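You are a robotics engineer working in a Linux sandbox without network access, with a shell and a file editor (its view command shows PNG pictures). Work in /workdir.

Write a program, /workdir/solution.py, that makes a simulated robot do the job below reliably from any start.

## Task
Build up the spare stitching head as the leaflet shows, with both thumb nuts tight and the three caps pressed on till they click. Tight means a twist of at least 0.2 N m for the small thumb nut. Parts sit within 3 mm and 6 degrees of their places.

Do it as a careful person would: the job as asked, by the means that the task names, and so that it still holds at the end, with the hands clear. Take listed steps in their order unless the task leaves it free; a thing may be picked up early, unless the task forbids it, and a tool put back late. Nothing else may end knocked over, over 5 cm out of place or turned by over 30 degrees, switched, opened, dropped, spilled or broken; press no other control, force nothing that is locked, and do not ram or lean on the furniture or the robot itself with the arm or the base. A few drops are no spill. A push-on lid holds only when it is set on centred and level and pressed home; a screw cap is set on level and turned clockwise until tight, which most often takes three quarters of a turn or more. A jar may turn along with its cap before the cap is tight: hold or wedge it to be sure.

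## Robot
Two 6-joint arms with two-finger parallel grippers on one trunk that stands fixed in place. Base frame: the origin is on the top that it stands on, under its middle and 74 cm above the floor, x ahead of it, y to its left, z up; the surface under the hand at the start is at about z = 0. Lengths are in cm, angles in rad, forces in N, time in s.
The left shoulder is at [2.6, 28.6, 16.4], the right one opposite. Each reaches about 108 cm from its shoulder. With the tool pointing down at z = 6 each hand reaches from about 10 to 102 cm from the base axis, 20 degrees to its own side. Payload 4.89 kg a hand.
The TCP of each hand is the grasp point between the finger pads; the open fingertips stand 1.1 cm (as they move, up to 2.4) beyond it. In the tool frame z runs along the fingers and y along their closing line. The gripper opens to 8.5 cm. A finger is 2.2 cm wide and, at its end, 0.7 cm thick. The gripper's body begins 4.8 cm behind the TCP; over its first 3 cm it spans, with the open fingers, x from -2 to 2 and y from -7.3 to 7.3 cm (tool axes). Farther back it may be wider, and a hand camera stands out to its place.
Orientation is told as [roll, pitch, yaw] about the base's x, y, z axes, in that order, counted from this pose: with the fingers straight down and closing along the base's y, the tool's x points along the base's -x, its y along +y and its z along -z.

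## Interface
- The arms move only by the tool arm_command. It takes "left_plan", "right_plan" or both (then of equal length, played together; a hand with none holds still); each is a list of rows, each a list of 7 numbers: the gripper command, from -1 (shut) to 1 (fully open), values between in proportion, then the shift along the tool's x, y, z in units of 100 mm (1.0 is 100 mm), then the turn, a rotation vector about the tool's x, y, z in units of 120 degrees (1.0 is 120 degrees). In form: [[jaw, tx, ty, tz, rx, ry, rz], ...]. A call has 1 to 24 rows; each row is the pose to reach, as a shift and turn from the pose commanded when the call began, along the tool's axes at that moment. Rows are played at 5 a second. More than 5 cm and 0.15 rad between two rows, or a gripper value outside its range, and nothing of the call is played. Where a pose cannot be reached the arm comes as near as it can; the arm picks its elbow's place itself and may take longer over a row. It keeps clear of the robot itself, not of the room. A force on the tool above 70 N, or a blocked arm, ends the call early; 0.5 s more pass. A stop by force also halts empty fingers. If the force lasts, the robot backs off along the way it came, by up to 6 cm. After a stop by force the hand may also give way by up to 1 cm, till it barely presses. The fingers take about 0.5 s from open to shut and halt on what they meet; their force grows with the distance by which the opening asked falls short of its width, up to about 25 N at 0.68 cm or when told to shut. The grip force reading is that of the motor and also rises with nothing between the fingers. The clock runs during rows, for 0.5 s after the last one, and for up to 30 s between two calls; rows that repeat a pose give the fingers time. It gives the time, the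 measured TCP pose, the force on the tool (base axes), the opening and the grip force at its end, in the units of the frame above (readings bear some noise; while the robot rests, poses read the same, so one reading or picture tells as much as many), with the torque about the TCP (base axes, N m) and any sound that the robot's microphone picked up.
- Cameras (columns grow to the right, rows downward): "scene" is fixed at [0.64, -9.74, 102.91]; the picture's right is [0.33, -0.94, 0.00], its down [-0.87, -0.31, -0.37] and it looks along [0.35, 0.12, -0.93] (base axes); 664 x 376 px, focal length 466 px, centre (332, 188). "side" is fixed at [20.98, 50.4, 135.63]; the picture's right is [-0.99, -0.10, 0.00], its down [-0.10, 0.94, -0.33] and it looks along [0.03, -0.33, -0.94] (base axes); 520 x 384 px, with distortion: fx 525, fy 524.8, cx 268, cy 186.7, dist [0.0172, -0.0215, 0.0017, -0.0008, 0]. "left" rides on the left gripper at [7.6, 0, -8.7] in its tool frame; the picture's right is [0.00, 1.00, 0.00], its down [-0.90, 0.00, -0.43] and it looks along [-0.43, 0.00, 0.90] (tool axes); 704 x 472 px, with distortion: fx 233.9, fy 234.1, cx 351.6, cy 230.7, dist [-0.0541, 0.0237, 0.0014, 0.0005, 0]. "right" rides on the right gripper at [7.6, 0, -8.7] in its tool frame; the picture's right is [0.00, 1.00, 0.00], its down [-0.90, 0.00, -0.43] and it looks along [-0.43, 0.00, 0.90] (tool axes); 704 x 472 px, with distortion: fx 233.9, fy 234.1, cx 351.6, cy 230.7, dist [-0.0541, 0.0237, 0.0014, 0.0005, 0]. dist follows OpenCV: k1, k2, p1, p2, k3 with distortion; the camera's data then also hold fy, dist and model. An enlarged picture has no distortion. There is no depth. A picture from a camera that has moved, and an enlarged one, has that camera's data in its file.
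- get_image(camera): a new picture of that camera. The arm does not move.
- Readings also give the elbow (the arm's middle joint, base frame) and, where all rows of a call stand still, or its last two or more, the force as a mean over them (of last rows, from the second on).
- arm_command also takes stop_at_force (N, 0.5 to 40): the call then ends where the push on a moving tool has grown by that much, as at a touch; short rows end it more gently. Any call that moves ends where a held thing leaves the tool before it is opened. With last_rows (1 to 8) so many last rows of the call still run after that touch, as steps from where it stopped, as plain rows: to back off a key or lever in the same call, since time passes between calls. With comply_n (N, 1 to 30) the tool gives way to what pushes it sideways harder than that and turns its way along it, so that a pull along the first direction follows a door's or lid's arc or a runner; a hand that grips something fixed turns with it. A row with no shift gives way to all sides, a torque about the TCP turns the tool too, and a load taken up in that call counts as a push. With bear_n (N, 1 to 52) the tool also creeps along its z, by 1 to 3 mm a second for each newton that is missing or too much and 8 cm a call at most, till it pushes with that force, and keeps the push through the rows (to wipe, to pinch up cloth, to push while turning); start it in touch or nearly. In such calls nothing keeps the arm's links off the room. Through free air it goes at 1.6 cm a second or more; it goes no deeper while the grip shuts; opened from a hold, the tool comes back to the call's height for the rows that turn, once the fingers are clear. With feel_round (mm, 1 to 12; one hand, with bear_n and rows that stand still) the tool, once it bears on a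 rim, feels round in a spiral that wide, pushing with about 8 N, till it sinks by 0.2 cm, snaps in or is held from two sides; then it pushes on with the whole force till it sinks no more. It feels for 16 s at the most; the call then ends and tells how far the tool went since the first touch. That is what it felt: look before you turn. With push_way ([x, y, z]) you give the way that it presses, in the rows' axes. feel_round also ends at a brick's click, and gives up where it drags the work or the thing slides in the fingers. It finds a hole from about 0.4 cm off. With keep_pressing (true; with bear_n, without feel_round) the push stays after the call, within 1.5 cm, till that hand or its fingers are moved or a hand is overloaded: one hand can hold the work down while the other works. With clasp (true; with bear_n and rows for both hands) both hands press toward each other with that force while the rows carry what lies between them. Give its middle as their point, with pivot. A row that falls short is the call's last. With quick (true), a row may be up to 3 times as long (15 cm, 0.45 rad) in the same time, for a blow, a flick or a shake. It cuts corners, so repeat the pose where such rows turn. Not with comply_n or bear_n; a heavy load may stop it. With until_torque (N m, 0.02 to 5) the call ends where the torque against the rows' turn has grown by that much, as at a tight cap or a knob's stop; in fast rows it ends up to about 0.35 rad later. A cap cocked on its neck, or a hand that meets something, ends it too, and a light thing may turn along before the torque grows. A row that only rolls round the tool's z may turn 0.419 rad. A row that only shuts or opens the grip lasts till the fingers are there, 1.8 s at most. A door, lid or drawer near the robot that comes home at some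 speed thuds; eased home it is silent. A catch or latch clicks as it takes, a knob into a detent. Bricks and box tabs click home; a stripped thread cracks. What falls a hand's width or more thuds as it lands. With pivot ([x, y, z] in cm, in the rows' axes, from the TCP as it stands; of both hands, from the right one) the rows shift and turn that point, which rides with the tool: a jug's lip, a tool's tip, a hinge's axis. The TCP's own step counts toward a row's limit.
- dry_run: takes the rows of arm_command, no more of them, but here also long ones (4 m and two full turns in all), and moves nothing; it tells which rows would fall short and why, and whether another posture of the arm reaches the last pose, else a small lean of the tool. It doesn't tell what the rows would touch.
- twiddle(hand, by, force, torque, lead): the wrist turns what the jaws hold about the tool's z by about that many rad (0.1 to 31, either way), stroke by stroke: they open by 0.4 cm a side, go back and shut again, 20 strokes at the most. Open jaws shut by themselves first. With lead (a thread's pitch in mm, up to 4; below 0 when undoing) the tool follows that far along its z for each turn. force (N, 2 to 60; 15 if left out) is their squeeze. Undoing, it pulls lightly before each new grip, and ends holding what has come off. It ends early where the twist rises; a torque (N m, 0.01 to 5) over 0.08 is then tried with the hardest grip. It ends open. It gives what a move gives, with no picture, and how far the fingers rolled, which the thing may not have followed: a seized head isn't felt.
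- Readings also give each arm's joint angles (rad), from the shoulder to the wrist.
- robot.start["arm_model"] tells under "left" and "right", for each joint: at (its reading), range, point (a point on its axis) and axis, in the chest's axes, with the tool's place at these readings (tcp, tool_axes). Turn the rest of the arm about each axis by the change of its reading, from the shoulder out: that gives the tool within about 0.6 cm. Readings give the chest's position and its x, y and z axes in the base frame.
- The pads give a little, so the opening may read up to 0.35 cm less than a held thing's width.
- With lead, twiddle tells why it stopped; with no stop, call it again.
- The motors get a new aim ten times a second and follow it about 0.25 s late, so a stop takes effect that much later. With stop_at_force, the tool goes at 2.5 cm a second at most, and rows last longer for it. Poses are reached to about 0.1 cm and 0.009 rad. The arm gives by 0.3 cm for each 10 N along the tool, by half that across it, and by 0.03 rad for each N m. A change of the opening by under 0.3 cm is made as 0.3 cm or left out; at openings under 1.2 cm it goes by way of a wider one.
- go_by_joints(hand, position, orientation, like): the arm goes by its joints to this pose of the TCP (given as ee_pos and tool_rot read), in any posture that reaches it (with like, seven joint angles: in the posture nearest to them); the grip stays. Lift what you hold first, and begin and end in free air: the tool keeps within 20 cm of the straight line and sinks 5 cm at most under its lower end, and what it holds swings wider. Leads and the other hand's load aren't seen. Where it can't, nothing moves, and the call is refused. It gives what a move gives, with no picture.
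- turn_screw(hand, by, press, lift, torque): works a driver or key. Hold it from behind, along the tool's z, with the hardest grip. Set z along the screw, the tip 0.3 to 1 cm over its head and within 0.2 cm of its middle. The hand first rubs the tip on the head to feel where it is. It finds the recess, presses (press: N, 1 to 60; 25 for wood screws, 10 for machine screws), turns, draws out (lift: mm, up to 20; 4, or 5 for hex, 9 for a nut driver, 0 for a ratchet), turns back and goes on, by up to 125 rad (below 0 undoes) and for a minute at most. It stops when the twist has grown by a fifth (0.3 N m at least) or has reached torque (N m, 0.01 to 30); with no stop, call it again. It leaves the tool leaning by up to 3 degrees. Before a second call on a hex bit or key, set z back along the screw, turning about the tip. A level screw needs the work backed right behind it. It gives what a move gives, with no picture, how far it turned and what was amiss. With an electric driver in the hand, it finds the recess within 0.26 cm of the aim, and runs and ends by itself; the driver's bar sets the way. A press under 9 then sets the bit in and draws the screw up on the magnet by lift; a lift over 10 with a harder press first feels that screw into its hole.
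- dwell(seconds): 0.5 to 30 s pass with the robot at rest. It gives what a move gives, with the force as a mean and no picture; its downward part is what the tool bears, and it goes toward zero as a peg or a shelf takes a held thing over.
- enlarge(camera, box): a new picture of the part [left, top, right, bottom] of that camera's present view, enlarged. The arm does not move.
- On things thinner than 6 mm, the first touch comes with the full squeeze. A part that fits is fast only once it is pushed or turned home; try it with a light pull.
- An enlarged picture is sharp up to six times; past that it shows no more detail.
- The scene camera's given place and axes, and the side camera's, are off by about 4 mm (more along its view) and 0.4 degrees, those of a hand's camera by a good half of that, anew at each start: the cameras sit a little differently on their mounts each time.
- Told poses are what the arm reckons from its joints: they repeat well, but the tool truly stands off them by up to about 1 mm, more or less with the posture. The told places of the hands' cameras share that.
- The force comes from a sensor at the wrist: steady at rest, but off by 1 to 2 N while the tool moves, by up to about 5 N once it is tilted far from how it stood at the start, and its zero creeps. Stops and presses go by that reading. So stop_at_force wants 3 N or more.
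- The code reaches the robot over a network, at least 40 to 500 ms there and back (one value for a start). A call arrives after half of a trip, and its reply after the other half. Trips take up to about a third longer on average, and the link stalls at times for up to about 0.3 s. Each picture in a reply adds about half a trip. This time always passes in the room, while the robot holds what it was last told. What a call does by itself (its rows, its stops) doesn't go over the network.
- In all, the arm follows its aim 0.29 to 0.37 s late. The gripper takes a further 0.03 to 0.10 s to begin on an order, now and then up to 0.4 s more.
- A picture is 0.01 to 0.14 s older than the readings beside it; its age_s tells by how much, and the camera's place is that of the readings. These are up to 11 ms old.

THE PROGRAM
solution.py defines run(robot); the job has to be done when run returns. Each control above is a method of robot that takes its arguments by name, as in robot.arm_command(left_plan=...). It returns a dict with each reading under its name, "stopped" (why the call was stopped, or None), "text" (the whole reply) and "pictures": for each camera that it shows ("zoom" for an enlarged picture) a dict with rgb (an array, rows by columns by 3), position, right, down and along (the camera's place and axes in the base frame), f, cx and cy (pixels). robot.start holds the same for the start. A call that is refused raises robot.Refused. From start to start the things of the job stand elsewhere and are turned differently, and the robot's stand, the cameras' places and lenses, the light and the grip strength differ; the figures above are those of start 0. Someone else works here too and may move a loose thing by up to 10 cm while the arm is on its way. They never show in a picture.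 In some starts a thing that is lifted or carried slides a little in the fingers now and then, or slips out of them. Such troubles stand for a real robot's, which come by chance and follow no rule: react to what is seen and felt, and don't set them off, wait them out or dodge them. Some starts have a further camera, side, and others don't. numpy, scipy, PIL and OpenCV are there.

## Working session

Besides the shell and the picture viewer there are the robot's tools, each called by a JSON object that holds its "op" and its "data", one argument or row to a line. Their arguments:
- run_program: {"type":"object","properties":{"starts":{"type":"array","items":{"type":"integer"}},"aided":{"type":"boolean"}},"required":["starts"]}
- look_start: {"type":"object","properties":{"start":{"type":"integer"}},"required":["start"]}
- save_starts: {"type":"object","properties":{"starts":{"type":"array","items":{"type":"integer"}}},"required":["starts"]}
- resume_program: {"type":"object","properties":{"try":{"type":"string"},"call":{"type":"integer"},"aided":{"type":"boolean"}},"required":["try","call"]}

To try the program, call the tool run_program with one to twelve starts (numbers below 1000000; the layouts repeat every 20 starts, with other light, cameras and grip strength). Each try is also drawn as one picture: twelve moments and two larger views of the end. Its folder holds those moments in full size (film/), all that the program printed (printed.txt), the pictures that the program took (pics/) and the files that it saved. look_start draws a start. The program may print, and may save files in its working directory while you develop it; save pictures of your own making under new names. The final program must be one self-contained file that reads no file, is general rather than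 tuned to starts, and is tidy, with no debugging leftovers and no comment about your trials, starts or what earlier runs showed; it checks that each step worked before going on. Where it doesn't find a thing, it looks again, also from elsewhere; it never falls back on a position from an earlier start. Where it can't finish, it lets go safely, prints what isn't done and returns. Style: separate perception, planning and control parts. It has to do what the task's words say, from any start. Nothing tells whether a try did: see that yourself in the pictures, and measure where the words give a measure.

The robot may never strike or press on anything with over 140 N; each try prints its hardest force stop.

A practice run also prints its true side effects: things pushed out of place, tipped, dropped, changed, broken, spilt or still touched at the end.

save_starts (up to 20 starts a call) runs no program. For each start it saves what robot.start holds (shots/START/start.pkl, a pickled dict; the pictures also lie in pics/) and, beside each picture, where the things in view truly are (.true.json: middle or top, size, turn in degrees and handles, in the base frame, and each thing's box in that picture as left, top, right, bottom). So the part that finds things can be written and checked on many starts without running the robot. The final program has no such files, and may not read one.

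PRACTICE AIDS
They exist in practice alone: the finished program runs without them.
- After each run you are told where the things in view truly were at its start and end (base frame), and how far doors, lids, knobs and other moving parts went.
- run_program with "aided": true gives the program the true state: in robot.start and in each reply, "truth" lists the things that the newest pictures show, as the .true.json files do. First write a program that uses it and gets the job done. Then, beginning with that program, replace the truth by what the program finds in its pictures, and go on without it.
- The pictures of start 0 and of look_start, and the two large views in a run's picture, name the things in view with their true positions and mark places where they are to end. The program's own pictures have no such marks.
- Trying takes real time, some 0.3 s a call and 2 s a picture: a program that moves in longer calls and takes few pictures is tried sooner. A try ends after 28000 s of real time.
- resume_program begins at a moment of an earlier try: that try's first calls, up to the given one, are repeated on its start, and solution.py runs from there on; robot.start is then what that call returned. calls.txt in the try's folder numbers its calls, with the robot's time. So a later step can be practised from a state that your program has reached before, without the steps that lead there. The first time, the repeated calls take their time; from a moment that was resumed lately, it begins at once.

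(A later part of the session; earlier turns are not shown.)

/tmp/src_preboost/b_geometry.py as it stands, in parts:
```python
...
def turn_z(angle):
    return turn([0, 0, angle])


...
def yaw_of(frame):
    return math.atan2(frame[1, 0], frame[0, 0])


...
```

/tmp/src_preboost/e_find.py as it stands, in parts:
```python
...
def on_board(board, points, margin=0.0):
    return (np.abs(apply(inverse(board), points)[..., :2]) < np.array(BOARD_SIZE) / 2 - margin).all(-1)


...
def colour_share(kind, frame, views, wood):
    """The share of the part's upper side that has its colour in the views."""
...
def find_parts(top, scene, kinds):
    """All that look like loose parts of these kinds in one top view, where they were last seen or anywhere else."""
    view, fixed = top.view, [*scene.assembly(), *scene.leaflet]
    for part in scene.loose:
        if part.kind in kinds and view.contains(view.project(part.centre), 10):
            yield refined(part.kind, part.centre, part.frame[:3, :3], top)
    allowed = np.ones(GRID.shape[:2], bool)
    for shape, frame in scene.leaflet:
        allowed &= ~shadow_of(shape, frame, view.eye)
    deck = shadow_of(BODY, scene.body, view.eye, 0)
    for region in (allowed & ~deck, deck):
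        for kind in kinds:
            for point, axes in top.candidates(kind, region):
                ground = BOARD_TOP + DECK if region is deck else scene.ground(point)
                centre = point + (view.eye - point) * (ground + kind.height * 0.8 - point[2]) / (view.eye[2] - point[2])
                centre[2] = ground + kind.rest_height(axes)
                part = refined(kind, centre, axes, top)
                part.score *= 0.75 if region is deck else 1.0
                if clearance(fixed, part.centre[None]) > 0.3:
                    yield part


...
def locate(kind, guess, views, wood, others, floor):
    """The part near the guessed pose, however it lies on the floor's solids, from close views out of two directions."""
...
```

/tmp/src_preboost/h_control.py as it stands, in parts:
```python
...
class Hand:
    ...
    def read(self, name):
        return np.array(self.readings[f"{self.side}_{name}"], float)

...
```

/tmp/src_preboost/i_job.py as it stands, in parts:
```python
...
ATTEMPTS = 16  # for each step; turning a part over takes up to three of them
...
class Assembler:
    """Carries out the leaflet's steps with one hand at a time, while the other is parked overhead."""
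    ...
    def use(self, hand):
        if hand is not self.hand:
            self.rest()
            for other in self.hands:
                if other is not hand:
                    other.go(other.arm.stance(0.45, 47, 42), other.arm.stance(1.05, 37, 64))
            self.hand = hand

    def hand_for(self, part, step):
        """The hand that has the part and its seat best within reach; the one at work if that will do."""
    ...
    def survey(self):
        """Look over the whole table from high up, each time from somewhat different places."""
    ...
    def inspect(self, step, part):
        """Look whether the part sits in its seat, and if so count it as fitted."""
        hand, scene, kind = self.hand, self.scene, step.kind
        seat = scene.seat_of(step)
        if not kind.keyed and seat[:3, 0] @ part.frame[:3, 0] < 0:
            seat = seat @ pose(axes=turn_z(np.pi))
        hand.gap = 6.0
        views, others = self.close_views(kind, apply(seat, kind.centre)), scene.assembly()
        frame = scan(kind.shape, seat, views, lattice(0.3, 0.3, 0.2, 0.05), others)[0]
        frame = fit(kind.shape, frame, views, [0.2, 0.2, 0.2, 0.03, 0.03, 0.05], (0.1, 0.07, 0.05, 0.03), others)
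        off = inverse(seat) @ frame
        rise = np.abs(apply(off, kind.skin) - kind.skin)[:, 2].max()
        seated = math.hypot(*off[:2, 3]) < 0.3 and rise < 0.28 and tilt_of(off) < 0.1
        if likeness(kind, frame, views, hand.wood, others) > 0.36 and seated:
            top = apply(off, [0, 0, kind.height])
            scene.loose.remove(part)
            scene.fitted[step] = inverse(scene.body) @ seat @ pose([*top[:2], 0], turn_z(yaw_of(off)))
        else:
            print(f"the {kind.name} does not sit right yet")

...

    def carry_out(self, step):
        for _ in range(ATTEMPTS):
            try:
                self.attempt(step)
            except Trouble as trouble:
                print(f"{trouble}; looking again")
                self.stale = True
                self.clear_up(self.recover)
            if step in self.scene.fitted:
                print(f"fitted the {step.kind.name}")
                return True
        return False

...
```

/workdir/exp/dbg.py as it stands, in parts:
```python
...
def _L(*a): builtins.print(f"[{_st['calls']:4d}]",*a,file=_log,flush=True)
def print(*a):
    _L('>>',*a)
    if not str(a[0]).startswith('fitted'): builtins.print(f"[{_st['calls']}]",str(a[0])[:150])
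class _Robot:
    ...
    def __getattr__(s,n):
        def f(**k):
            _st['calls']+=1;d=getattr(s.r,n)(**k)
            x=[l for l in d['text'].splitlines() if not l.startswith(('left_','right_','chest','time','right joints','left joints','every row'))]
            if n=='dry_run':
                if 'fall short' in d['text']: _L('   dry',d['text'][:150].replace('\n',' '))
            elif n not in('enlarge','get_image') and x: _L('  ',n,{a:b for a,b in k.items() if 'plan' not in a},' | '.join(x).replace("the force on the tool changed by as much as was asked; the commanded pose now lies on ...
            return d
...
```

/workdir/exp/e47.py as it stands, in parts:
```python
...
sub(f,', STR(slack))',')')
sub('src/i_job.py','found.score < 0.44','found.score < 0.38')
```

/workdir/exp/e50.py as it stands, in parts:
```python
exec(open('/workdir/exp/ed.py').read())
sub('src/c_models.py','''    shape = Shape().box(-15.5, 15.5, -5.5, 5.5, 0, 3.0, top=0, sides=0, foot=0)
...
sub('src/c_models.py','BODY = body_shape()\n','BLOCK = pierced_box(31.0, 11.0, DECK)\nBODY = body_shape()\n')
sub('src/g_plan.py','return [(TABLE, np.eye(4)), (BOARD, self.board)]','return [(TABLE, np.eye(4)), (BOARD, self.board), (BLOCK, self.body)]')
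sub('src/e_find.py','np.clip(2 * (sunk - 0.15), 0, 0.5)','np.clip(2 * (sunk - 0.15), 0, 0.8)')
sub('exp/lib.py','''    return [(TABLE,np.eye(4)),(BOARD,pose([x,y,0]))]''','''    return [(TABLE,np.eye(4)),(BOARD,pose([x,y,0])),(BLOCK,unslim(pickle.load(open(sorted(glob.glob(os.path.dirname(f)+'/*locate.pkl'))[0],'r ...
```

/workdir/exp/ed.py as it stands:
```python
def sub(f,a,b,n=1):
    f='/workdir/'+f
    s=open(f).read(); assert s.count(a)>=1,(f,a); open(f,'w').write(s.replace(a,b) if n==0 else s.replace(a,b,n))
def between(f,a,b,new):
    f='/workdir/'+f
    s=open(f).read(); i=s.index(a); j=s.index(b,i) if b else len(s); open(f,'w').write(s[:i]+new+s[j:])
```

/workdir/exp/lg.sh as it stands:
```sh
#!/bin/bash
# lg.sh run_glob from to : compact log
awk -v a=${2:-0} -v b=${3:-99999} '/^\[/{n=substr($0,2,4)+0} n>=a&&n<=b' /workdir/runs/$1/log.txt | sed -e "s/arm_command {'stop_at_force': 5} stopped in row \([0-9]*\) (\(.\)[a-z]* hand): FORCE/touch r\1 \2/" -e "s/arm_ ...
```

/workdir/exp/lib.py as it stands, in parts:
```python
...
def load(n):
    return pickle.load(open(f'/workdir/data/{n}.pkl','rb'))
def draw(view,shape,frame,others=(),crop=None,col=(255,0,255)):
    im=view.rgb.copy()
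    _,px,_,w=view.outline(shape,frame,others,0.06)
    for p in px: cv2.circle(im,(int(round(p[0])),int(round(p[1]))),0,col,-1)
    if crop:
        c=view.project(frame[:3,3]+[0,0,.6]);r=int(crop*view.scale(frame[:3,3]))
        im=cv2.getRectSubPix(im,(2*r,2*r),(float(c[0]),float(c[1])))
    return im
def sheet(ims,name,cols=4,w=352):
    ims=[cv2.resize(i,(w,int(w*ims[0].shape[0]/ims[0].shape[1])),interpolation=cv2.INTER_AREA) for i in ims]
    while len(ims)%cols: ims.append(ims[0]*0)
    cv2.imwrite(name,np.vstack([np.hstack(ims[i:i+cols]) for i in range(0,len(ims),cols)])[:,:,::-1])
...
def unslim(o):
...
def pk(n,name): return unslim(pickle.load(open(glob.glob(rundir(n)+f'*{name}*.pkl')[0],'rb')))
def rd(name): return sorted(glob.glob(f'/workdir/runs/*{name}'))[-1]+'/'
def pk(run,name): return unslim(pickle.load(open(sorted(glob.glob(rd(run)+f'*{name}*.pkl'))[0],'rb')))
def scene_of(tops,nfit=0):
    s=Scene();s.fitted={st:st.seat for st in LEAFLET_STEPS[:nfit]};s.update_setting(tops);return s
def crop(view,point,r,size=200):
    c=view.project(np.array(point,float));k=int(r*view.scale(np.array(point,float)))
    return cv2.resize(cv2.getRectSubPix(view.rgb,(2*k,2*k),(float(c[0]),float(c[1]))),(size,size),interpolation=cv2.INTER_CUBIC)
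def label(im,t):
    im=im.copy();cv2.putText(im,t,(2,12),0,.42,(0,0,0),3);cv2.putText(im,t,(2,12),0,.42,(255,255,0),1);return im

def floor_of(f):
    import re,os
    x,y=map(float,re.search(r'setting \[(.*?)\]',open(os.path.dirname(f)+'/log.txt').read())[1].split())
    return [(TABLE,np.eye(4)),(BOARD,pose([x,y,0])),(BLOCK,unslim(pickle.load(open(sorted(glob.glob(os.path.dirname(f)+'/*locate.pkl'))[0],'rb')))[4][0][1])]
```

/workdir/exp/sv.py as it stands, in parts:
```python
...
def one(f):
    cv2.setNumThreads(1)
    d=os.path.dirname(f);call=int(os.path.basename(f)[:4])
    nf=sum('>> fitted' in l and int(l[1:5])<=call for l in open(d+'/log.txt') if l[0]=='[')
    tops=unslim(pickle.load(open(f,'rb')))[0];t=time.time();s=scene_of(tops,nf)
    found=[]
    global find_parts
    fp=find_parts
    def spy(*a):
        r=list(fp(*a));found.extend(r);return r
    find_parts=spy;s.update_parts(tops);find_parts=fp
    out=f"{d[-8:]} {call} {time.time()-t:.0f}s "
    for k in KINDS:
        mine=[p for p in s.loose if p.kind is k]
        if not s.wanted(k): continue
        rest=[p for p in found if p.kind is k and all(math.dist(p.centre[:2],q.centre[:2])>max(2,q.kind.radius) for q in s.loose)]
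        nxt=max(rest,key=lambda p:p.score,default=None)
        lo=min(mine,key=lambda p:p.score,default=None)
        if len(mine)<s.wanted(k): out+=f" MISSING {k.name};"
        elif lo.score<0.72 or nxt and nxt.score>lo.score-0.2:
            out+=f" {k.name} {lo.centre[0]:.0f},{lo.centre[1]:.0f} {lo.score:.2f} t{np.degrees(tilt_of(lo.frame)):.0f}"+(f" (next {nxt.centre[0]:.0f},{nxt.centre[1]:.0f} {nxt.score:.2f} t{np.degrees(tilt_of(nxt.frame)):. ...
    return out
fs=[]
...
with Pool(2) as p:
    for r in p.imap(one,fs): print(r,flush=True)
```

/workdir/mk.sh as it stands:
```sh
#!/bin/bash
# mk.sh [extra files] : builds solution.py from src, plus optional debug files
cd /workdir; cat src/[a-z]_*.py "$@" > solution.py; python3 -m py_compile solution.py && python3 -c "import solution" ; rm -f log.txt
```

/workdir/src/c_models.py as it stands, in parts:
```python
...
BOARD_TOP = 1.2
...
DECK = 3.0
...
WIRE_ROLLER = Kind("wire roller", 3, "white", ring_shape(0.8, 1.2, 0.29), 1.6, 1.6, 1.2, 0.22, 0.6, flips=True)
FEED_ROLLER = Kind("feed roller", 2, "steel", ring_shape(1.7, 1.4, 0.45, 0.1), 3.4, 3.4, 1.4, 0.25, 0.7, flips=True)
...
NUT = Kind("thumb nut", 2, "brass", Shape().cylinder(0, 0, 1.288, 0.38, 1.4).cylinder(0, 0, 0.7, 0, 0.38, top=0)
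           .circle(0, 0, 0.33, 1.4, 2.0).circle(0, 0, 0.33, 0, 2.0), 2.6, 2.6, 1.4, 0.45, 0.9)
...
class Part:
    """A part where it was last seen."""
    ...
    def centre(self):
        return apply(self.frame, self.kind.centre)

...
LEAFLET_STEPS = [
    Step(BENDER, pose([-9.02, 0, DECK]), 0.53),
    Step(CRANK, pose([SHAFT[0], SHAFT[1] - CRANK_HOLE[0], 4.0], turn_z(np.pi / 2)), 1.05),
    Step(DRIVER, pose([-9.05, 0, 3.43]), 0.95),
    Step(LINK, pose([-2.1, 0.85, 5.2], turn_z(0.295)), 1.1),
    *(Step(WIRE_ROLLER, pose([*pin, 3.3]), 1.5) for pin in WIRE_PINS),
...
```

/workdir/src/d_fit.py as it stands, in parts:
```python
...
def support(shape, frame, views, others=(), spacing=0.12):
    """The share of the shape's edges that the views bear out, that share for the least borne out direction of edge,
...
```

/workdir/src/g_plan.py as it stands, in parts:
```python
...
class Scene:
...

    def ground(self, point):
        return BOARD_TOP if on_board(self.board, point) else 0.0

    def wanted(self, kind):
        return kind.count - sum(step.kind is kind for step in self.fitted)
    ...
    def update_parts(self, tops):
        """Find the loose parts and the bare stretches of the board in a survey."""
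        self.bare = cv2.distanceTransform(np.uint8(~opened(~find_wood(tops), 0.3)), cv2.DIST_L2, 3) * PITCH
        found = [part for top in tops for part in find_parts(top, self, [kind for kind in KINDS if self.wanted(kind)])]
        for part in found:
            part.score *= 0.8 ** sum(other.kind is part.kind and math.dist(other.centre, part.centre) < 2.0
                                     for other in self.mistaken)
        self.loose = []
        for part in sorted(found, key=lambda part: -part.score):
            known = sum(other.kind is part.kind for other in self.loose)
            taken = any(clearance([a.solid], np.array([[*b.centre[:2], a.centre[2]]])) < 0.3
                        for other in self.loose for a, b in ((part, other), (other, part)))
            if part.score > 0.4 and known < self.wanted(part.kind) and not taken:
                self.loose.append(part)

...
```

```bash
cd /workdir && cat > exp/t15.py <<'E'
exec(open('/workdir/exp/lib.py').read())
ims=[]
for run,name,nf,k,pts in (('029_start417','0141_survey',1,NUT,[(48,-28),(23,7)]),('024_start309','0057_survey',0,WIRE_ROLLER,[(56,-17)]),('024_start301','0057_survey',0,WIRE_ROLLER,[(56,-5)]),('029_start418','0057_survey',0,FEED_ROLLER,[(27,7),(36,-38)])):
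    tops=pk(run,name)[0];s=scene_of(tops,nf)
    P=[(p,t) for t in tops for p in find_parts(t,s,[k])]
    for pt in pts:
        for p,t in sorted([x for x in P if math.dist(x[0].centre[:2],pt)<1.5],key=lambda x:-x[0].score)[:1]:
            w=copy.copy(t.view);w.rgb=draw(t.view,k.shape,p.frame)
            print(run,p.centre,p.score,np.array(support(k.shape,p.frame,[t.view])),colour_share(k,p.frame,[t.view],t.wood))
            ims+=[label(crop(t.view,p.centre,4,300),f'{run[-3:]} {p.score:.2f}'),crop(w,p.centre,4,300)]
sheet(ims,'/workdir/v/t11.png',6,250)
E
OMP_NUM_THREADS=1 python3 exp/t15.py
```

```text
029_start417 [ 48.11 -28.15   0.71] 0.6195120112091166 [ 0.64  0.6  14.42] 1.0
029_start417 [22.94  6.61  5.44] 0.5868374096722709 [ 0.88  0.69 13.92] 0.9259259259259259
024_start309 [ 55.72 -16.51   0.76] 0.6670389815912914 [0.75 0.58 7.69] 1.0
024_start301 [55.68 -4.65  0.75] 0.503362257642761 [0.67 0.33 7.78] 1.0
029_start418 [27.19  6.62  5.9 ] 0.5805483243064148 [ 0.78  0.76 13.87] 0.5466666666666666
029_start418 [ 36.09 -38.43   1.91] 0.7521170512400587 [ 0.78  0.72 18.31] 1.0
```

View /workdir/v/t11.png

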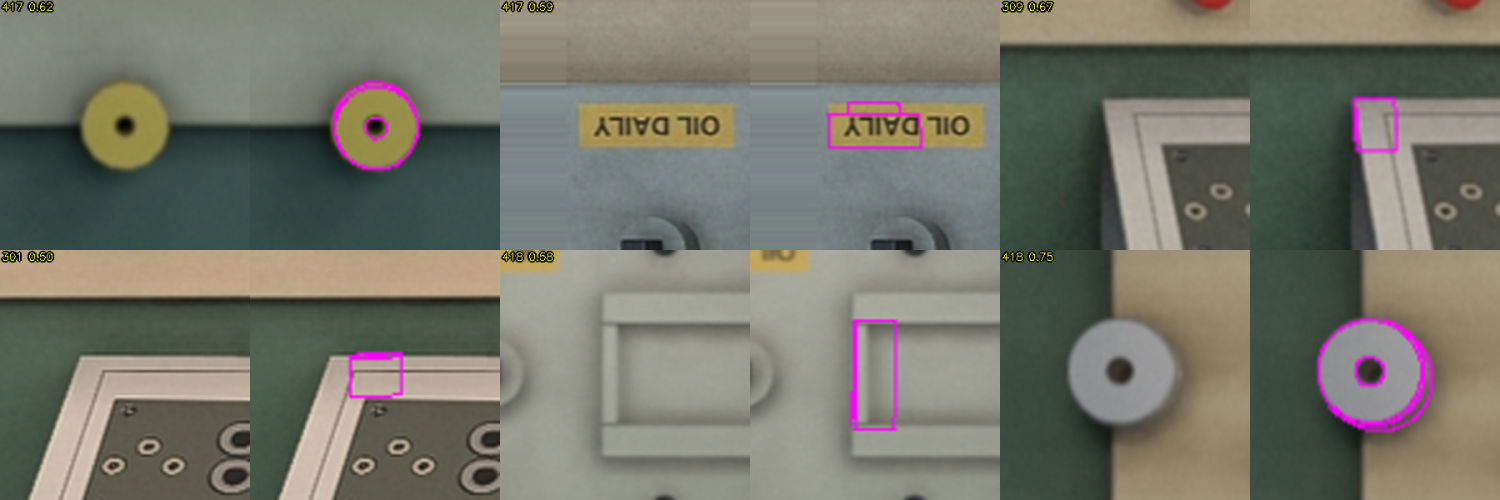

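```bash
cd /workdir && grep -n "ground" src/*.py; python3 - <<'E'
exec(open('/workdir/exp/ed.py').read())
sub('src/g_plan.py','''    def ground(self, point):
        return BOARD_TOP if on_board(self.board, point) else 0.0

''','')
sub('src/e_find.py','''                ground = BOARD_TOP + DECK if region is deck else scene.ground(point)
''','''                ground = BOARD_TOP * on_board(scene.board, point, -0.35 * kind.width) + DECK * (region is deck)
''')
sub('src/g_plan.py','''            part.score *= 0.8 ** sum(other.kind is part.kind and math.dist(other.centre, part.centre) < 2.0
                                     for other in self.mistaken)
''','''            part.score *= 0.85 if abs(part.frame[2, 2]) < 0.5 else 1.0
            part.score *= 0.8 ** sum(other.kind is part.kind and math.dist(other.centre, part.centre) < 2.0
                                     for other in self.mistaken)
''')
sub('src/g_plan.py','if part.score > 0.4 and','if part.score > 0.36 and')
E
sed -i 's/lo.score<0.72 or nxt and nxt.score>lo.score-0.2/lo.score<0.62 or nxt and nxt.score>lo.score-0.17/; s/    return out$/    return out if out[-1]==";" else ""/; s/print(r,flush=True)/r and print(r,flush=True)/' exp/sv.py
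OMP_NUM_THREADS=1 python3 exp/sv.py '0[12][1489]_*' 3 | cut -c1-330 > /tmp/sv.txt; cat /tmp/sv.txt
```

```text
src/e_find.py:191:                ground = BOARD_TOP + DECK if region is deck else scene.ground(point)
src/e_find.py:192:                centre = point + (view.eye - point) * (ground + kind.height * 0.8 - point[2]) / (view.eye[2] - point[2])
src/e_find.py:193:                centre[2] = ground + kind.rest_height(axes)
src/g_plan.py:31:    def ground(self, point):
Still running in the background as job /tmp/bash_jobs.1000/0e10df59fd83 (pid 10816).
```

```bash
cd /workdir; ls /tmp/bash_jobs.1000/0e10df59fd83; cat /tmp/bash_jobs.1000/0e10df59fd83/rc 2>/dev/null; cat /tmp/sv.txt; pgrep -af sv.py; grep -n "0.36\|0.85 if" src/g_plan.py
```

```text
pid
rc
stderr
stdout
waiter
0
start210 369 8s  roller cap 5,25 0.42 t84 (next 60,-8 0.39 t84);
start211 57 24s  feed roller 48,-25 0.60 t91 (next 22,6 0.39 t93);
start211 468 10s  feed roller 49,-25 0.62 t23 (next 27,69 0.51 t96);
start211 57 24s  feed roller 49,-25 0.60 t25 (next 25,8 0.40 t95);
start212 401 11s  roller cap 2,22 0.50 t89 (next 5,24 0.40 t84);
start301 57 24s  wire roller 56,-5 0.43 t94 (next 37,-2 0.36 t90);
start310 322 14s  roller cap 2,22 0.43 t89 (next 5,24 0.40 t84);
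start311 317 13s  feed roller 49,-25 0.60 t2 (next 27,18 0.42 t90);
start311 61 22s  bender bar 23,65 0.45 t1 (next 2,31 0.29 t4); MISSING crank arm; driver bar 27,13 0.57 t8; drive link 33,-9 0.45 t23 (next 17,41 0.43 t19); MISSING wire roller; feed roller 30,-12 0.37 t89 (next 58,-18 0.33 t96);
start401 716 3s  wire swivel 51,29 0.42 t179 (next 57,29 0.42 t180);
start411 57 24s  roller cap 15,-30 0.61 t1 (next 0,27 0.34 t88);
48:            part.score *= 0.85 if abs(part.frame[2, 2]) < 0.5 else 1.0
56:            if part.score > 0.36 and known < self.wanted(part.kind) and not taken:
```

```bash
cd /workdir && python3 - <<'E'
exec(open('/workdir/exp/ed.py').read())
between('src/i_job.py','    def carry_out(self, step):',None,'''    def review(self, step):
        """Look at a fitted part again; it counts as loose unless it is still in its seat."""
        part = Part(step.kind, self.scene.body @ self.scene.fitted.pop(step))
        self.scene.loose.append(part)
        self.use(self.hand_for(part, step))
        self.inspect(step, part)

    def carry_out(self, step):
        """Work at the step until its part is fitted; tells whether it is."""
        for _ in range(ATTEMPTS):
            if step in self.scene.fitted:
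                break
            if not try_to(self.attempt, step):
                self.stale = True
                try_to(self.recover)
        return step in self.scene.fitted

    def build(self):
        """Take the steps in their order, then make sure of the wire rollers, which nothing holds on their pins."""
        if all(self.carry_out(step) for step in LEAFLET_STEPS):
            for step in LEAFLET_STEPS:
                if step.kind is WIRE_ROLLER:
                    try_to(self.review, step)
                    self.carry_out(step)


def try_to(action, *arguments):
    """Run the action and report any trouble; tells whether there was none."""
    try:
        action(*arguments)
    except Trouble as trouble:
        print(trouble)
        return False
    return True


def run(robot):
    assembler = Assembler(robot)
    assembler.build()
    try_to(assembler.rest)
    missing = [step.kind.name for step in LEAFLET_STEPS if step not in assembler.scene.fitted]
    print(f"not done: {', '.join(missing)}" if missing else "the stitching head is built up")
''')
sub('src/i_job.py','''turn_z(yaw_of(off)))
        else:''','''turn_z(yaw_of(off)))
            print(f"the {kind.name} is in its place")
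        else:''')
sub('exp/dbg.py',"""    _L('>>',*a)
    if not str(a[0]).startswith('fitted'):""","""    ok=str(a[0]).endswith('is in its place');_L('>> fitted' if ok else '>>',*a)
    if not ok:""")
E
cat > exp/rev.py <<'E'

_full=run
def run(robot):
    robot.start['pictures']={s:robot.get_image(camera=s)['pictures'][s] for s in('left','right')}
    init=Assembler.__init__
    def f(s,r):
        init(s,r);s.scene.fitted={st:st.seat for st in LEAFLET_STEPS};s.survey()
    Assembler.__init__=f
    _full(robot)
E
./mk.sh exp/dbg.py exp/rev.py; tail -3 runs/029_start408/calls.txt | cut -c1-150
```

```text
633 1172.6 s arm_command
634 1175.1 s arm_command
635 1179.2 s arm_command
```

{"op": "resume_program", "data": {
  "try": "029_start408",
  "call": 631,
  "aided": true
}}

```text
start 408: the program ran to its end; ended at 3132 s after 1101 calls; force stops 17, the hardest at 126 N; side effects: none; picture: runs/035_start408/film.png
truly, at the start (base frame, cm): stitching head body middle [32.1, 13.0, 5.0], turned -90.0 degrees; black bender bar middle [52.8, 40.1, 1.9], turned -166.0 degrees; blue driver bar middle [39.3, 38.7, 2.7], turned -109.0 degrees; yellow crank arm middle [45.7, 5.4, 2.6], turned 41.0 degrees; bronze drive link middle [27.1, 40.0, 2.3], turned -90.0 degrees; steel feed roller middle [49.8, -4.7, 1.9], turned -77.0 degrees; steel feed roller middle [46.9, -26.6, 1.9], turned -60.0 degrees; white wire roller middle [40.4, 16.6, 1.8], turned -159.0 degrees; white wire roller middle [53.0, -22.1, 1.8], turned -104.0 degrees; white wire roller middle [38.1, -22.4, 1.8], turned -24.0 degrees; green face plate middle [33.6, 40.0, 2.3], turned -90.0 degrees; wire swivel middle [44.2, 10.4, 2.4], turned -136.0 degrees; red crank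 cap middle [45.8, 26.5, 1.8], turned -158.0 degrees; black roller cap middle [15.6, 17.4, 0.6], turned -42.0 degrees; small thumb nut middle [34.3, -16.2, 1.9], turned 80.0 degrees; black roller cap middle [23.9, 7.8, 1.8], turned 134.0 degrees
truly, at the end (base frame, cm): stitching head body middle [34.9, 13.4, 5.0], turned -88.0 degrees; black bender bar middle [34.6, 22.4, 4.9], turned 92.0 degrees; blue driver bar middle [34.6, 22.2, 6.1], turned -88.0 degrees; yellow crank arm middle [35.7, 12.7, 6.6], turned -89.0 degrees; bronze drive link middle [35.6, 15.4, 6.8], turned -70.0 degrees; steel feed roller middle [36.8, 7.5, 5.5], turned -63.0 degrees; steel feed roller middle [33.4, 7.3, 5.5], turned -37.0 degrees; white wire roller middle [34.9, 1.3, 5.2], turned -104.0 degrees; white wire roller middle [36.3, -0.8, 4.9], turned 166.0 degrees; white wire roller middle [36.0, -11.8, 1.8], turned -35.0 degrees; green face plate middle [34.4, 24.4, 6.9], turned -178.0 degrees; wire swivel middle [34.4, 24.3, 7.7], turned -133.0 degrees; red crank cap middle [36.6, 12.7, 7.9], turned -158.0 degrees; black roller cap middle [33.4, 7.3, 6.9], turned -70.0 degrees; small thumb nut middle [38.5, 24.5, 8.0], turned 97.0 degrees; black roller cap middle [36.9, 7.5, 6.9], turned 166.0 degrees
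[67] the wire roller does not sit right yet
[81] the fingers did not close on the wire roller
[133] the right hand did not get there: stopped in row 2 (right hand): the force on the tool passed its limit at 70 N (the readings are from after the stop)
[134] the right hand did not get there: stopped in row 1 (right hand): the force on the tool passed its limit at 74 N (the readings are from after the stop)
[174] the fingers did not close on the wire roller
[212] the fingers did not close on the wire roller
[252] the fingers did not close on the wire roller
[291] the right hand did not get there: stopped in row 1 (right hand): the force on the tool passed its limit at 70 N (the readings are from after the stop)
[292] the right hand did not get there: stopped in row 1 (right hand): the force on the tool passed its limit at 90 N (the readings are from after the stop)
[329] the fingers met something on the way to the wire roller
[382] the wire roller is not where it was seen
[420] the fingers did not close on the wire roller
[455] the fingers did not close on the wire roller
[493] the fingers did not close on the wire roller
[548] the wire roller is not where it was seen
[602] the wire roller does not sit right yet
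[622] the body is not where it was seen
[664] the fingers met something on the way to the wire roller
[700] the fingers met something on the way to the wire roller
[737] the fingers met something on the way to the wire roller
[773] the fingers met something on the way to the wire roller
[806] the fingers met something on the way to the wire roller
[844] the right hand did not get there: stopped in row 3 (right hand): the force on the tool passed its limit at 70 N (the readings are from after the stop)
[877] the fingers met something on the way to the wire roller
[913] the fingers met something on the way to the wire roller
[946] the fingers met something on the way to the wire roller
[983] the fingers met something on the way to the wire roller
[1016] the fingers met something on the way to the wire roller
[1052] the fingers met something on the way to the wire roller
[1085] the fingers met something on the way to the wire roller
[1099] not done: wire roller, wire roller
```

```bash
cd /workdir && W=190 exp/lg.sh 035_start408 55 335 | grep -v '^\[.*dry\|setting\|survey body\|^swivel' | cut -c1-190
cat > exp/t11.py <<'E'
exec(open('/workdir/exp/lib.py').read())
ims=[]
for f in sorted(glob.glob(rd('035_start408')+'*locate.pkl'))[:4]:
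    a=unslim(pickle.load(open(f,'rb')));r=locate(*a[:5],floor_of(f))
    for v in a[2]:
        w=copy.copy(v);w.rgb=draw(v,a[0].shape,r.frame)
        ims+=[label(crop(w,r.centre,3.2,400),f[-15:-11])]
sheet(ims,'/workdir/v/t11.png',4,340)
E
OMP_NUM_THREADS=1 python3 exp/t11.py
```

```text
[ 59] calibrate 0.88 [32.11 12.97 1.2 ] [-0.04 -0.08 -0.15] [ 0.04 -0.19 -0.01]
[ 67] >> the wire roller does not sit right yet
[ 67] inspect wire roller [-0.15 0.38 -0.01] 0.9 0.55 2644
[ 75] locate wire roller [31.71 0.92 5.19] moved [0.47 0.15 0.1 ] tilt 0 score 0.77
[ 81] >> the fingers did not close on the wire roller
[ 112] locate wire roller [32.94 1.02 5.17] moved [-0.05 0.11 0.37] tilt 0 score 0.94
[ 125] locate wire roller [32.93 0.93 5.18] moved [-0.02 -0.09 0. ] tilt 0 score 0.93
[ 132] arm_command {} stops so far: 1, the hardest at 70 N | stopped in row 1 (right hand): the force on the tool passed its limit at 70 N (the readings are from after the stop)
[ 133] arm_command {} stops so far: 2, the hardest at 70 N | stopped in row 2 (right hand): the force on the tool passed its limit at 70 N (the readings are from after the stop)
[ 133] >> the right hand did not get there: stopped in row 2 (right hand): the force on the tool passed its limit at 70 N (the readings are from after the stop); the commanded pose is now th
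[ 134] arm_command {} stops so far: 3, the hardest at 74 N | stopped in row 1 (right hand): the force on the tool passed its limit at 74 N (the readings are from after the stop)
[ 134] >> the right hand did not get there: stopped in row 1 (right hand): the force on the tool passed its limit at 74 N (the readings are from after the stop); the commanded pose is now th
[ 135] arm_command {'stop_at_force': 5} stops so far: 4, the hardest at 74 N | stopped in row 1 (right hand): the force on the tool passed its limit at 73 N (the readings are from after the 
[ 136] arm_command {} stops so far: 4, the hardest at 74 N
[ 137] arm_command {} stops so far: 4, the hardest at 74 N
[ 138] arm_command {} stops so far: 4, the hardest at 74 N
[ 140] arm_command {} stops so far: 4, the hardest at 74 N
[ 143] arm_command {} stops so far: 4, the hardest at 74 N
[ 145] arm_command {} stops so far: 4, the hardest at 74 N
[ 146] arm_command {} stops so far: 4, the hardest at 74 N
[ 147] arm_command {} stops so far: 4, the hardest at 74 N
[ 149] arm_command {} stops so far: 4, the hardest at 74 N
[ 152] arm_command {} stops so far: 4, the hardest at 74 N
[ 155] arm_command {} stops so far: 4, the hardest at 74 N
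[ 158] arm_command {} stops so far: 4, the hardest at 74 N
[ 162] arm_command {} stops so far: 4, the hardest at 74 N
[ 166] arm_command {} stops so far: 4, the hardest at 74 N
[ 167] locate wire roller [32.47 0.09 5.26] moved [0.01 0.02 0.07] tilt 0 score 0.92
[ 171] arm_command {} stops so far: 4, the hardest at 74 N
[ 172] arm_command {'stop_at_force': 5} stops so far: 4, the hardest at 74 N
[ 173] arm_command {} stops so far: 5, the hardest at 74 N | stopped in row 3 (left hand): the force on the tool passed its limit at 70 N (the readings are from after the stop)
[ 174] arm_command {} stops so far: 5, the hardest at 74 N
[ 174] >> the fingers did not close on the wire roller
[ 175] arm_command {} stops so far: 5, the hardest at 74 N
[ 176] arm_command {} stops so far: 5, the hardest at 74 N
[ 178] arm_command {} stops so far: 5, the hardest at 74 N
[ 181] arm_command {} stops so far: 5, the hardest at 74 N
[ 184] arm_command {} stops so far: 5, the hardest at 74 N
[ 187] arm_command {} stops so far: 5, the hardest at 74 N
[ 189] arm_command {} stops so far: 5, the hardest at 74 N
[ 190] arm_command {} stops so far: 5, the hardest at 74 N
[ 191] arm_command {} stops so far: 5, the hardest at 74 N
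[ 193] arm_command {} stops so far: 5, the hardest at 74 N
[ 196] arm_command {} stops so far: 5, the hardest at 74 N
[ 200] arm_command {} stops so far: 5, the hardest at 74 N
[ 204] arm_command {} stops so far: 5, the hardest at 74 N
[ 205] locate wire roller [33.38 -0.09 5.22] moved [ 0.03 -0.14 -0.04] tilt 0 score 0.85
[ 209] arm_command {} stops so far: 5, the hardest at 74 N
[ 210] arm_command {'stop_at_force': 5} stops so far: 5, the hardest at 74 N
[ 211] arm_command {} stops so far: 5, the hardest at 74 N
[ 212] arm_command {} stops so far: 5, the hardest at 74 N
[ 212] >> the fingers did not close on the wire roller
[ 213] arm_command {} stops so far: 5, the hardest at 74 N
[ 214] arm_command {} stops so far: 5, the hardest at 74 N
[ 215] arm_command {} stops so far: 5, the hardest at 74 N
[ 217] arm_command {} stops so far: 5, the hardest at 74 N
[ 220] arm_command {} stops so far: 5, the hardest at 74 N
[ 222] arm_command {} stops so far: 5, the hardest at 74 N
[ 223] arm_command {} stops so far: 5, the hardest at 74 N
[ 224] arm_command {} stops so far: 5, the hardest at 74 N
[ 226] arm_command {} stops so far: 5, the hardest at 74 N
[ 229] arm_command {} stops so far: 5, the hardest at 74 N
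[ 232] arm_command {} stops so far: 5, the hardest at 74 N
[ 235] arm_command {} stops so far: 5, the hardest at 74 N
[ 239] arm_command {} stops so far: 5, the hardest at 74 N
[ 243] arm_command {} stops so far: 5, the hardest at 74 N
[ 244] locate wire roller [33.83 0.14 5.25] moved [ 0.04 -0.05 0.03] tilt 0 score 0.95
[ 248] arm_command {} stops so far: 5, the hardest at 74 N
[ 249] arm_command {} stops so far: 5, the hardest at 74 N
[ 250] arm_command {'stop_at_force': 5} stops so far: 5, the hardest at 74 N
[ 251] arm_command {} stops so far: 6, the hardest at 74 N | stopped in row 1 (left hand): the force on the tool passed its limit at 70 N (the readings are from after the stop)
[ 252] arm_command {} stops so far: 6, the hardest at 74 N
[ 252] >> the fingers did not close on the wire roller
[ 253] arm_command {} stops so far: 6, the hardest at 74 N
[ 254] arm_command {} stops so far: 6, the hardest at 74 N
[ 256] arm_command {} stops so far: 6, the hardest at 74 N
[ 259] arm_command {} stops so far: 6, the hardest at 74 N
[ 262] arm_command {} stops so far: 6, the hardest at 74 N
[ 265] arm_command {} stops so far: 6, the hardest at 74 N
[ 267] arm_command {} stops so far: 6, the hardest at 74 N
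[ 268] arm_command {} stops so far: 6, the hardest at 74 N
[ 269] arm_command {} stops so far: 6, the hardest at 74 N
[ 271] arm_command {} stops so far: 6, the hardest at 74 N
[ 274] arm_command {} stops so far: 6, the hardest at 74 N
[ 278] arm_command {} stops so far: 6, the hardest at 74 N
[ 282] arm_command {} stops so far: 6, the hardest at 74 N
[ 283] locate wire roller [34.44 0.94 5.25] moved [0.02 0. 0. ] tilt 0 score 0.68
[ 287] arm_command {} stops so far: 6, the hardest at 74 N
[ 288] arm_command {} stops so far: 6, the hardest at 74 N
[ 289] arm_command {'stop_at_force': 5} stops so far: 6, the hardest at 74 N
[ 290] arm_command {} stops so far: 7, the hardest at 74 N | stopped in row 1 (right hand): the force on the tool passed its limit at 70 N (the readings are from after the stop)
[ 291] arm_command {} stops so far: 8, the hardest at 74 N | stopped in row 1 (right hand): the force on the tool passed its limit at 70 N (the readings are from after the stop)
[ 291] >> the right hand did not get there: stopped in row 1 (right hand): the force on the tool passed its limit at 70 N (the readings are from after the stop); the commanded pose is now th
[ 292] arm_command {} stops so far: 9, the hardest at 90 N | stopped in row 1 (right hand): the force on the tool passed its limit at 90 N (the readings are from after the stop)
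[ 292] >> the right hand did not get there: stopped in row 1 (right hand): the force on the tool passed its limit at 90 N (the readings are from after the stop); the commanded pose is now th
[ 293] arm_command {'stop_at_force': 5} stops so far: 10, the hardest at 90 N | stopped in row 1 (right hand): the force on the tool passed its limit at 70 N (the readings are from after the
[ 294] arm_command {} stops so far: 11, the hardest at 90 N | stopped in row 1 (right hand): the force on the tool passed its limit at 70 N (the readings are from after the stop)
[ 295] arm_command {} stops so far: 11, the hardest at 90 N
[ 297] arm_command {} stops so far: 11, the hardest at 90 N
[ 300] arm_command {} stops so far: 11, the hardest at 90 N
[ 302] arm_command {} stops so far: 11, the hardest at 90 N
[ 303] arm_command {} stops so far: 11, the hardest at 90 N
[ 304] arm_command {} stops so far: 11, the hardest at 90 N
[ 306] arm_command {} stops so far: 11, the hardest at 90 N
[ 309] arm_command {} stops so far: 11, the hardest at 90 N
[ 312] arm_command {} stops so far: 11, the hardest at 90 N
[ 315] arm_command {} stops so far: 11, the hardest at 90 N
[ 319] arm_command {} stops so far: 11, the hardest at 90 N
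[ 323] arm_command {} stops so far: 11, the hardest at 90 N
[ 324] locate wire roller [34.21 0.15 5.23] moved [ 0. -0.03 -0.02] tilt 0 score 0.95
[ 328] arm_command {} stops so far: 11, the hardest at 90 N
[ 329] arm_command {'stop_at_force': 5} stops so far: 11, the hardest at 90 N | stopped in row 17 (left hand): FORCE
[ 329] >> the fingers met something on the way to the wire roller
[ 330] arm_command {} stops so far: 11, the hardest at 90 N
[ 331] arm_command {} stops so far: 11, the hardest at 90 N
[ 333] arm_command {} stops so far: 11, the hardest at 90 N
```

View /workdir/v/t11.png

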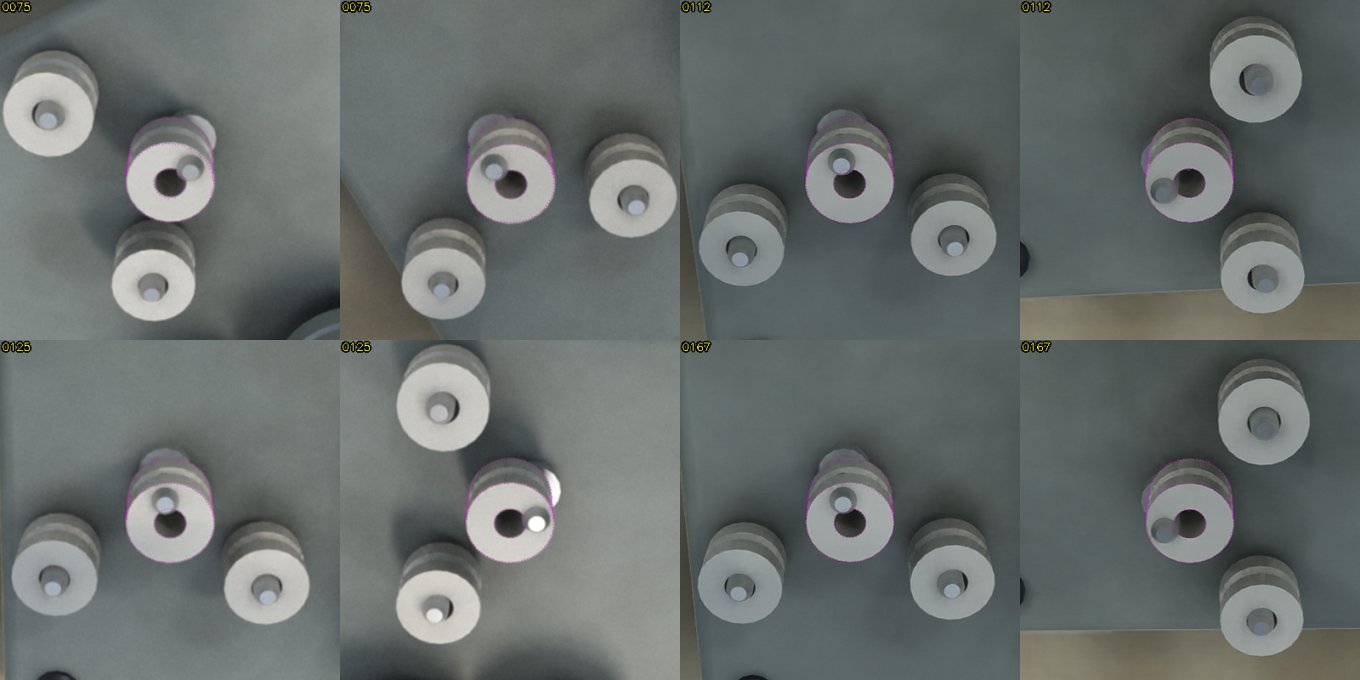

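```bash
cd /workdir && sed -i 's/if not l.startswith((/if not l.startswith(("stops so far",/' exp/dbg.py && W=170 exp/lg.sh 035_start408 335 850 | sed -e 's/stops so far: [0-9]*, the hardest at \([0-9]*\) N/\1N/' | grep -v '^\[.*dry\|setting\|N$\|survey body' | cut -c1-170; grep -l "does not sit right" runs/0[12][1489]_*/log.txt
```

```text
swivel's holder 46.9,15.6 0.89 t4; wire roller 34.2,0.2 0.85 t1
[ 360] locate wire roller [34.2 0.05 5.25] moved [ 0.03 -0.11 0.01] tilt 0 score 0.9
[ 367] picked right gap 3.0 cost 0.8 lean 34 op 0.0 F 33.5 held [-0.5 -0. 2.28]
[ 374] put down [45.19 -9.26] [0. 0. 1.]
[ 382] locate wire roller [44.18 -9.19 2.64] moved [-0.3 0.49 0.84] tilt 88 score 0.03
[ 382] >> the wire roller is not where it was seen
swivel's holder 46.9,15.7 0.89 t2; wire roller 34.1,0.0 0.48 t1
[ 413] locate wire roller [34.09 0.24 5.21] moved [-0.03 0.22 0.4 ] tilt 0 score 0.95
[ 419] arm_command {} 92N | stopped in row 2 (left hand): the force on the tool passed its limit at 92 N (the readings are from after th
[ 420] >> the fingers did not close on the wire roller
swivel's holder 47.0,15.8 0.85 t3; wire roller 34.2,0.8 0.96 t2
[ 448] locate wire roller [34.3 0.64 5.26] moved [ 0.06 -0.16 0.06] tilt 0 score 0.93
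[ 455] >> the fingers did not close on the wire roller
swivel's holder 47.1,15.8 0.86 t3; wire roller 34.9,0.8 0.39 t1
[ 486] locate wire roller [35.55 0.72 5.2 ] moved [ 0.61 -0.08 -0.06] tilt 0 score 0.94
[ 492] arm_command {} 92N | stopped in row 4 (left hand): the force on the tool passed its limit at 70 N (the readings are from after th
[ 493] >> the fingers did not close on the wire roller
swivel's holder 47.1,15.9 0.90 t4; wire roller 35.7,0.9 0.86 t1
[ 524] locate wire roller [35.68 0.76 5.22] moved [ 0.02 -0.17 0.01] tilt 0 score 0.94
[ 530] arm_command {} 92N | stopped in row 4 (right hand): the force on the tool passed its limit at 70 N (the readings are from after t
[ 532] picked right gap 3.0 cost 0.76 lean 34 op 0.0 F 35.3 held [-0.5 -0. 2.28]
[ 540] put down [45.11 -9.27] [0. 0. 1.]
[ 548] locate wire roller [ 44.45 -11.01 2.43] moved [ 0.09 -1.29 0.63] tilt 89 score 0.03
[ 548] >> the wire roller is not where it was seen
swivel's holder 47.1,15.8 0.87 t0; wire roller 35.4,0.7 0.49 t1
[ 579] locate wire roller [35.38 0.84 5.2 ] moved [-0.05 0.19 0.4 ] tilt 0 score 0.94
[ 585] arm_command {} 126N | stopped in row 1 (left hand): the force on the tool passed its limit at 126 N (the readings are from after 
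[ 587] picked left gap 3.0 cost 0.98 lean 34 op 0.0 F 33.0 held [0.56 0. 2.25]
[ 594] put down [44.13 -8.91] [0. 0. 1.]
[ 602] >> the wire roller does not sit right yet
[ 602] inspect wire roller [-0.34 0.09 -0.16] 0.2 0.16 5633
[ 610] locate wire roller [36.37 3.73 5.15] moved [-0.14 0.89 0.05] tilt 0 score 0.95
[ 617] picked left gap 3.0 cost -1.39 lean 0 op 1.56 F 43.8 held [-0.02 0. 2.09]
[ 621] measure_hold [-0. 0.01 0.07] [-0. 0. 0.] 0.95
[ 622] measure_body [-0.03 0.61 -0.01] 0.42
[ 622] >> the body is not where it was seen
[ 629] arm_command {'stop_at_force': 5} 126N | stopped in row 4 (left hand): FORCE
[ 631] put down [ 35.99 -11.82] [0. 0. 1.]
swivel's holder 47.1,16.1 0.88 t4; wire roller 36.0,-11.8 0.86 t0; wire roller 35.2,1.7 0.62 t2
[ 659] locate wire roller [35.16 1.67 5.15] moved [-0.06 -0.01 0.34] tilt 0 score 0.8
[ 664] arm_command {'stop_at_force': 5} 126N | stopped in row 19 (right hand): FORCE
[ 664] >> the fingers met something on the way to the wire roller
swivel's holder 47.1,16.0 0.81 t4; wire roller 36.1,-11.7 0.92 t0; wire roller 35.1,1.8 0.89 t1
[ 695] locate wire roller [35.16 1.77 5.23] moved [ 0.01 -0.01 0.08] tilt 0 score 0.95
[ 700] arm_command {'stop_at_force': 5} 126N | stopped in row 19 (left hand): FORCE
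[ 700] >> the fingers met something on the way to the wire roller
swivel's holder 47.1,16.1 0.92 t6; wire roller 35.1,1.8 0.87 t1; wire roller 36.0,-11.7 0.87 t0
[ 732] locate wire roller [35.16 1.67 5.21] moved [ 0.03 -0.12 -0.02] tilt 0 score 0.92
[ 737] arm_command {'stop_at_force': 5} 126N | stopped in row 19 (right hand): FORCE
[ 737] >> the fingers met something on the way to the wire roller
swivel's holder 47.2,16.1 0.89 t2; wire roller 36.1,-11.8 0.90 t0; wire roller 35.1,1.8 0.83 t1
[ 768] locate wire roller [35.17 1.77 5.19] moved [ 0.02 -0.02 -0.01] tilt 0 score 0.94
[ 773] arm_command {'stop_at_force': 5} 126N | stopped in row 19 (left hand): FORCE
[ 773] >> the fingers met something on the way to the wire roller
swivel's holder 47.1,16.1 0.89 t3; wire roller 35.1,1.8 0.93 t2; wire roller 36.0,-11.7 0.86 t0
[ 801] locate wire roller [35.18 1.76 5.23] moved [ 0.08 -0.05 0.03] tilt 0 score 0.95
[ 806] arm_command {'stop_at_force': 5} 126N | stopped in row 19 (left hand): FORCE
[ 806] >> the fingers met something on the way to the wire roller
swivel's holder 47.1,16.2 0.85 t0; wire roller 36.1,-11.7 0.91 t0; wire roller 35.1,1.8 0.90 t1
[ 837] locate wire roller [35.19 1.67 5.17] moved [ 0.05 -0.12 -0.06] tilt 0 score 0.88
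[ 843] arm_command {} 126N | stopped in row 4 (right hand): the force on the tool passed its limit at 70 N (the readings are from after 
[ 844] arm_command {} 126N | stopped in row 3 (right hand): the force on the tool passed its limit at 70 N (the readings are from after 
[ 844] >> the right hand did not get there: stopped in row 3 (right hand): the force on the tool passed its limit at 70 N (the readings are from after the stop); the comm
runs/018_start206/log.txt
runs/018_start211/log.txt
```

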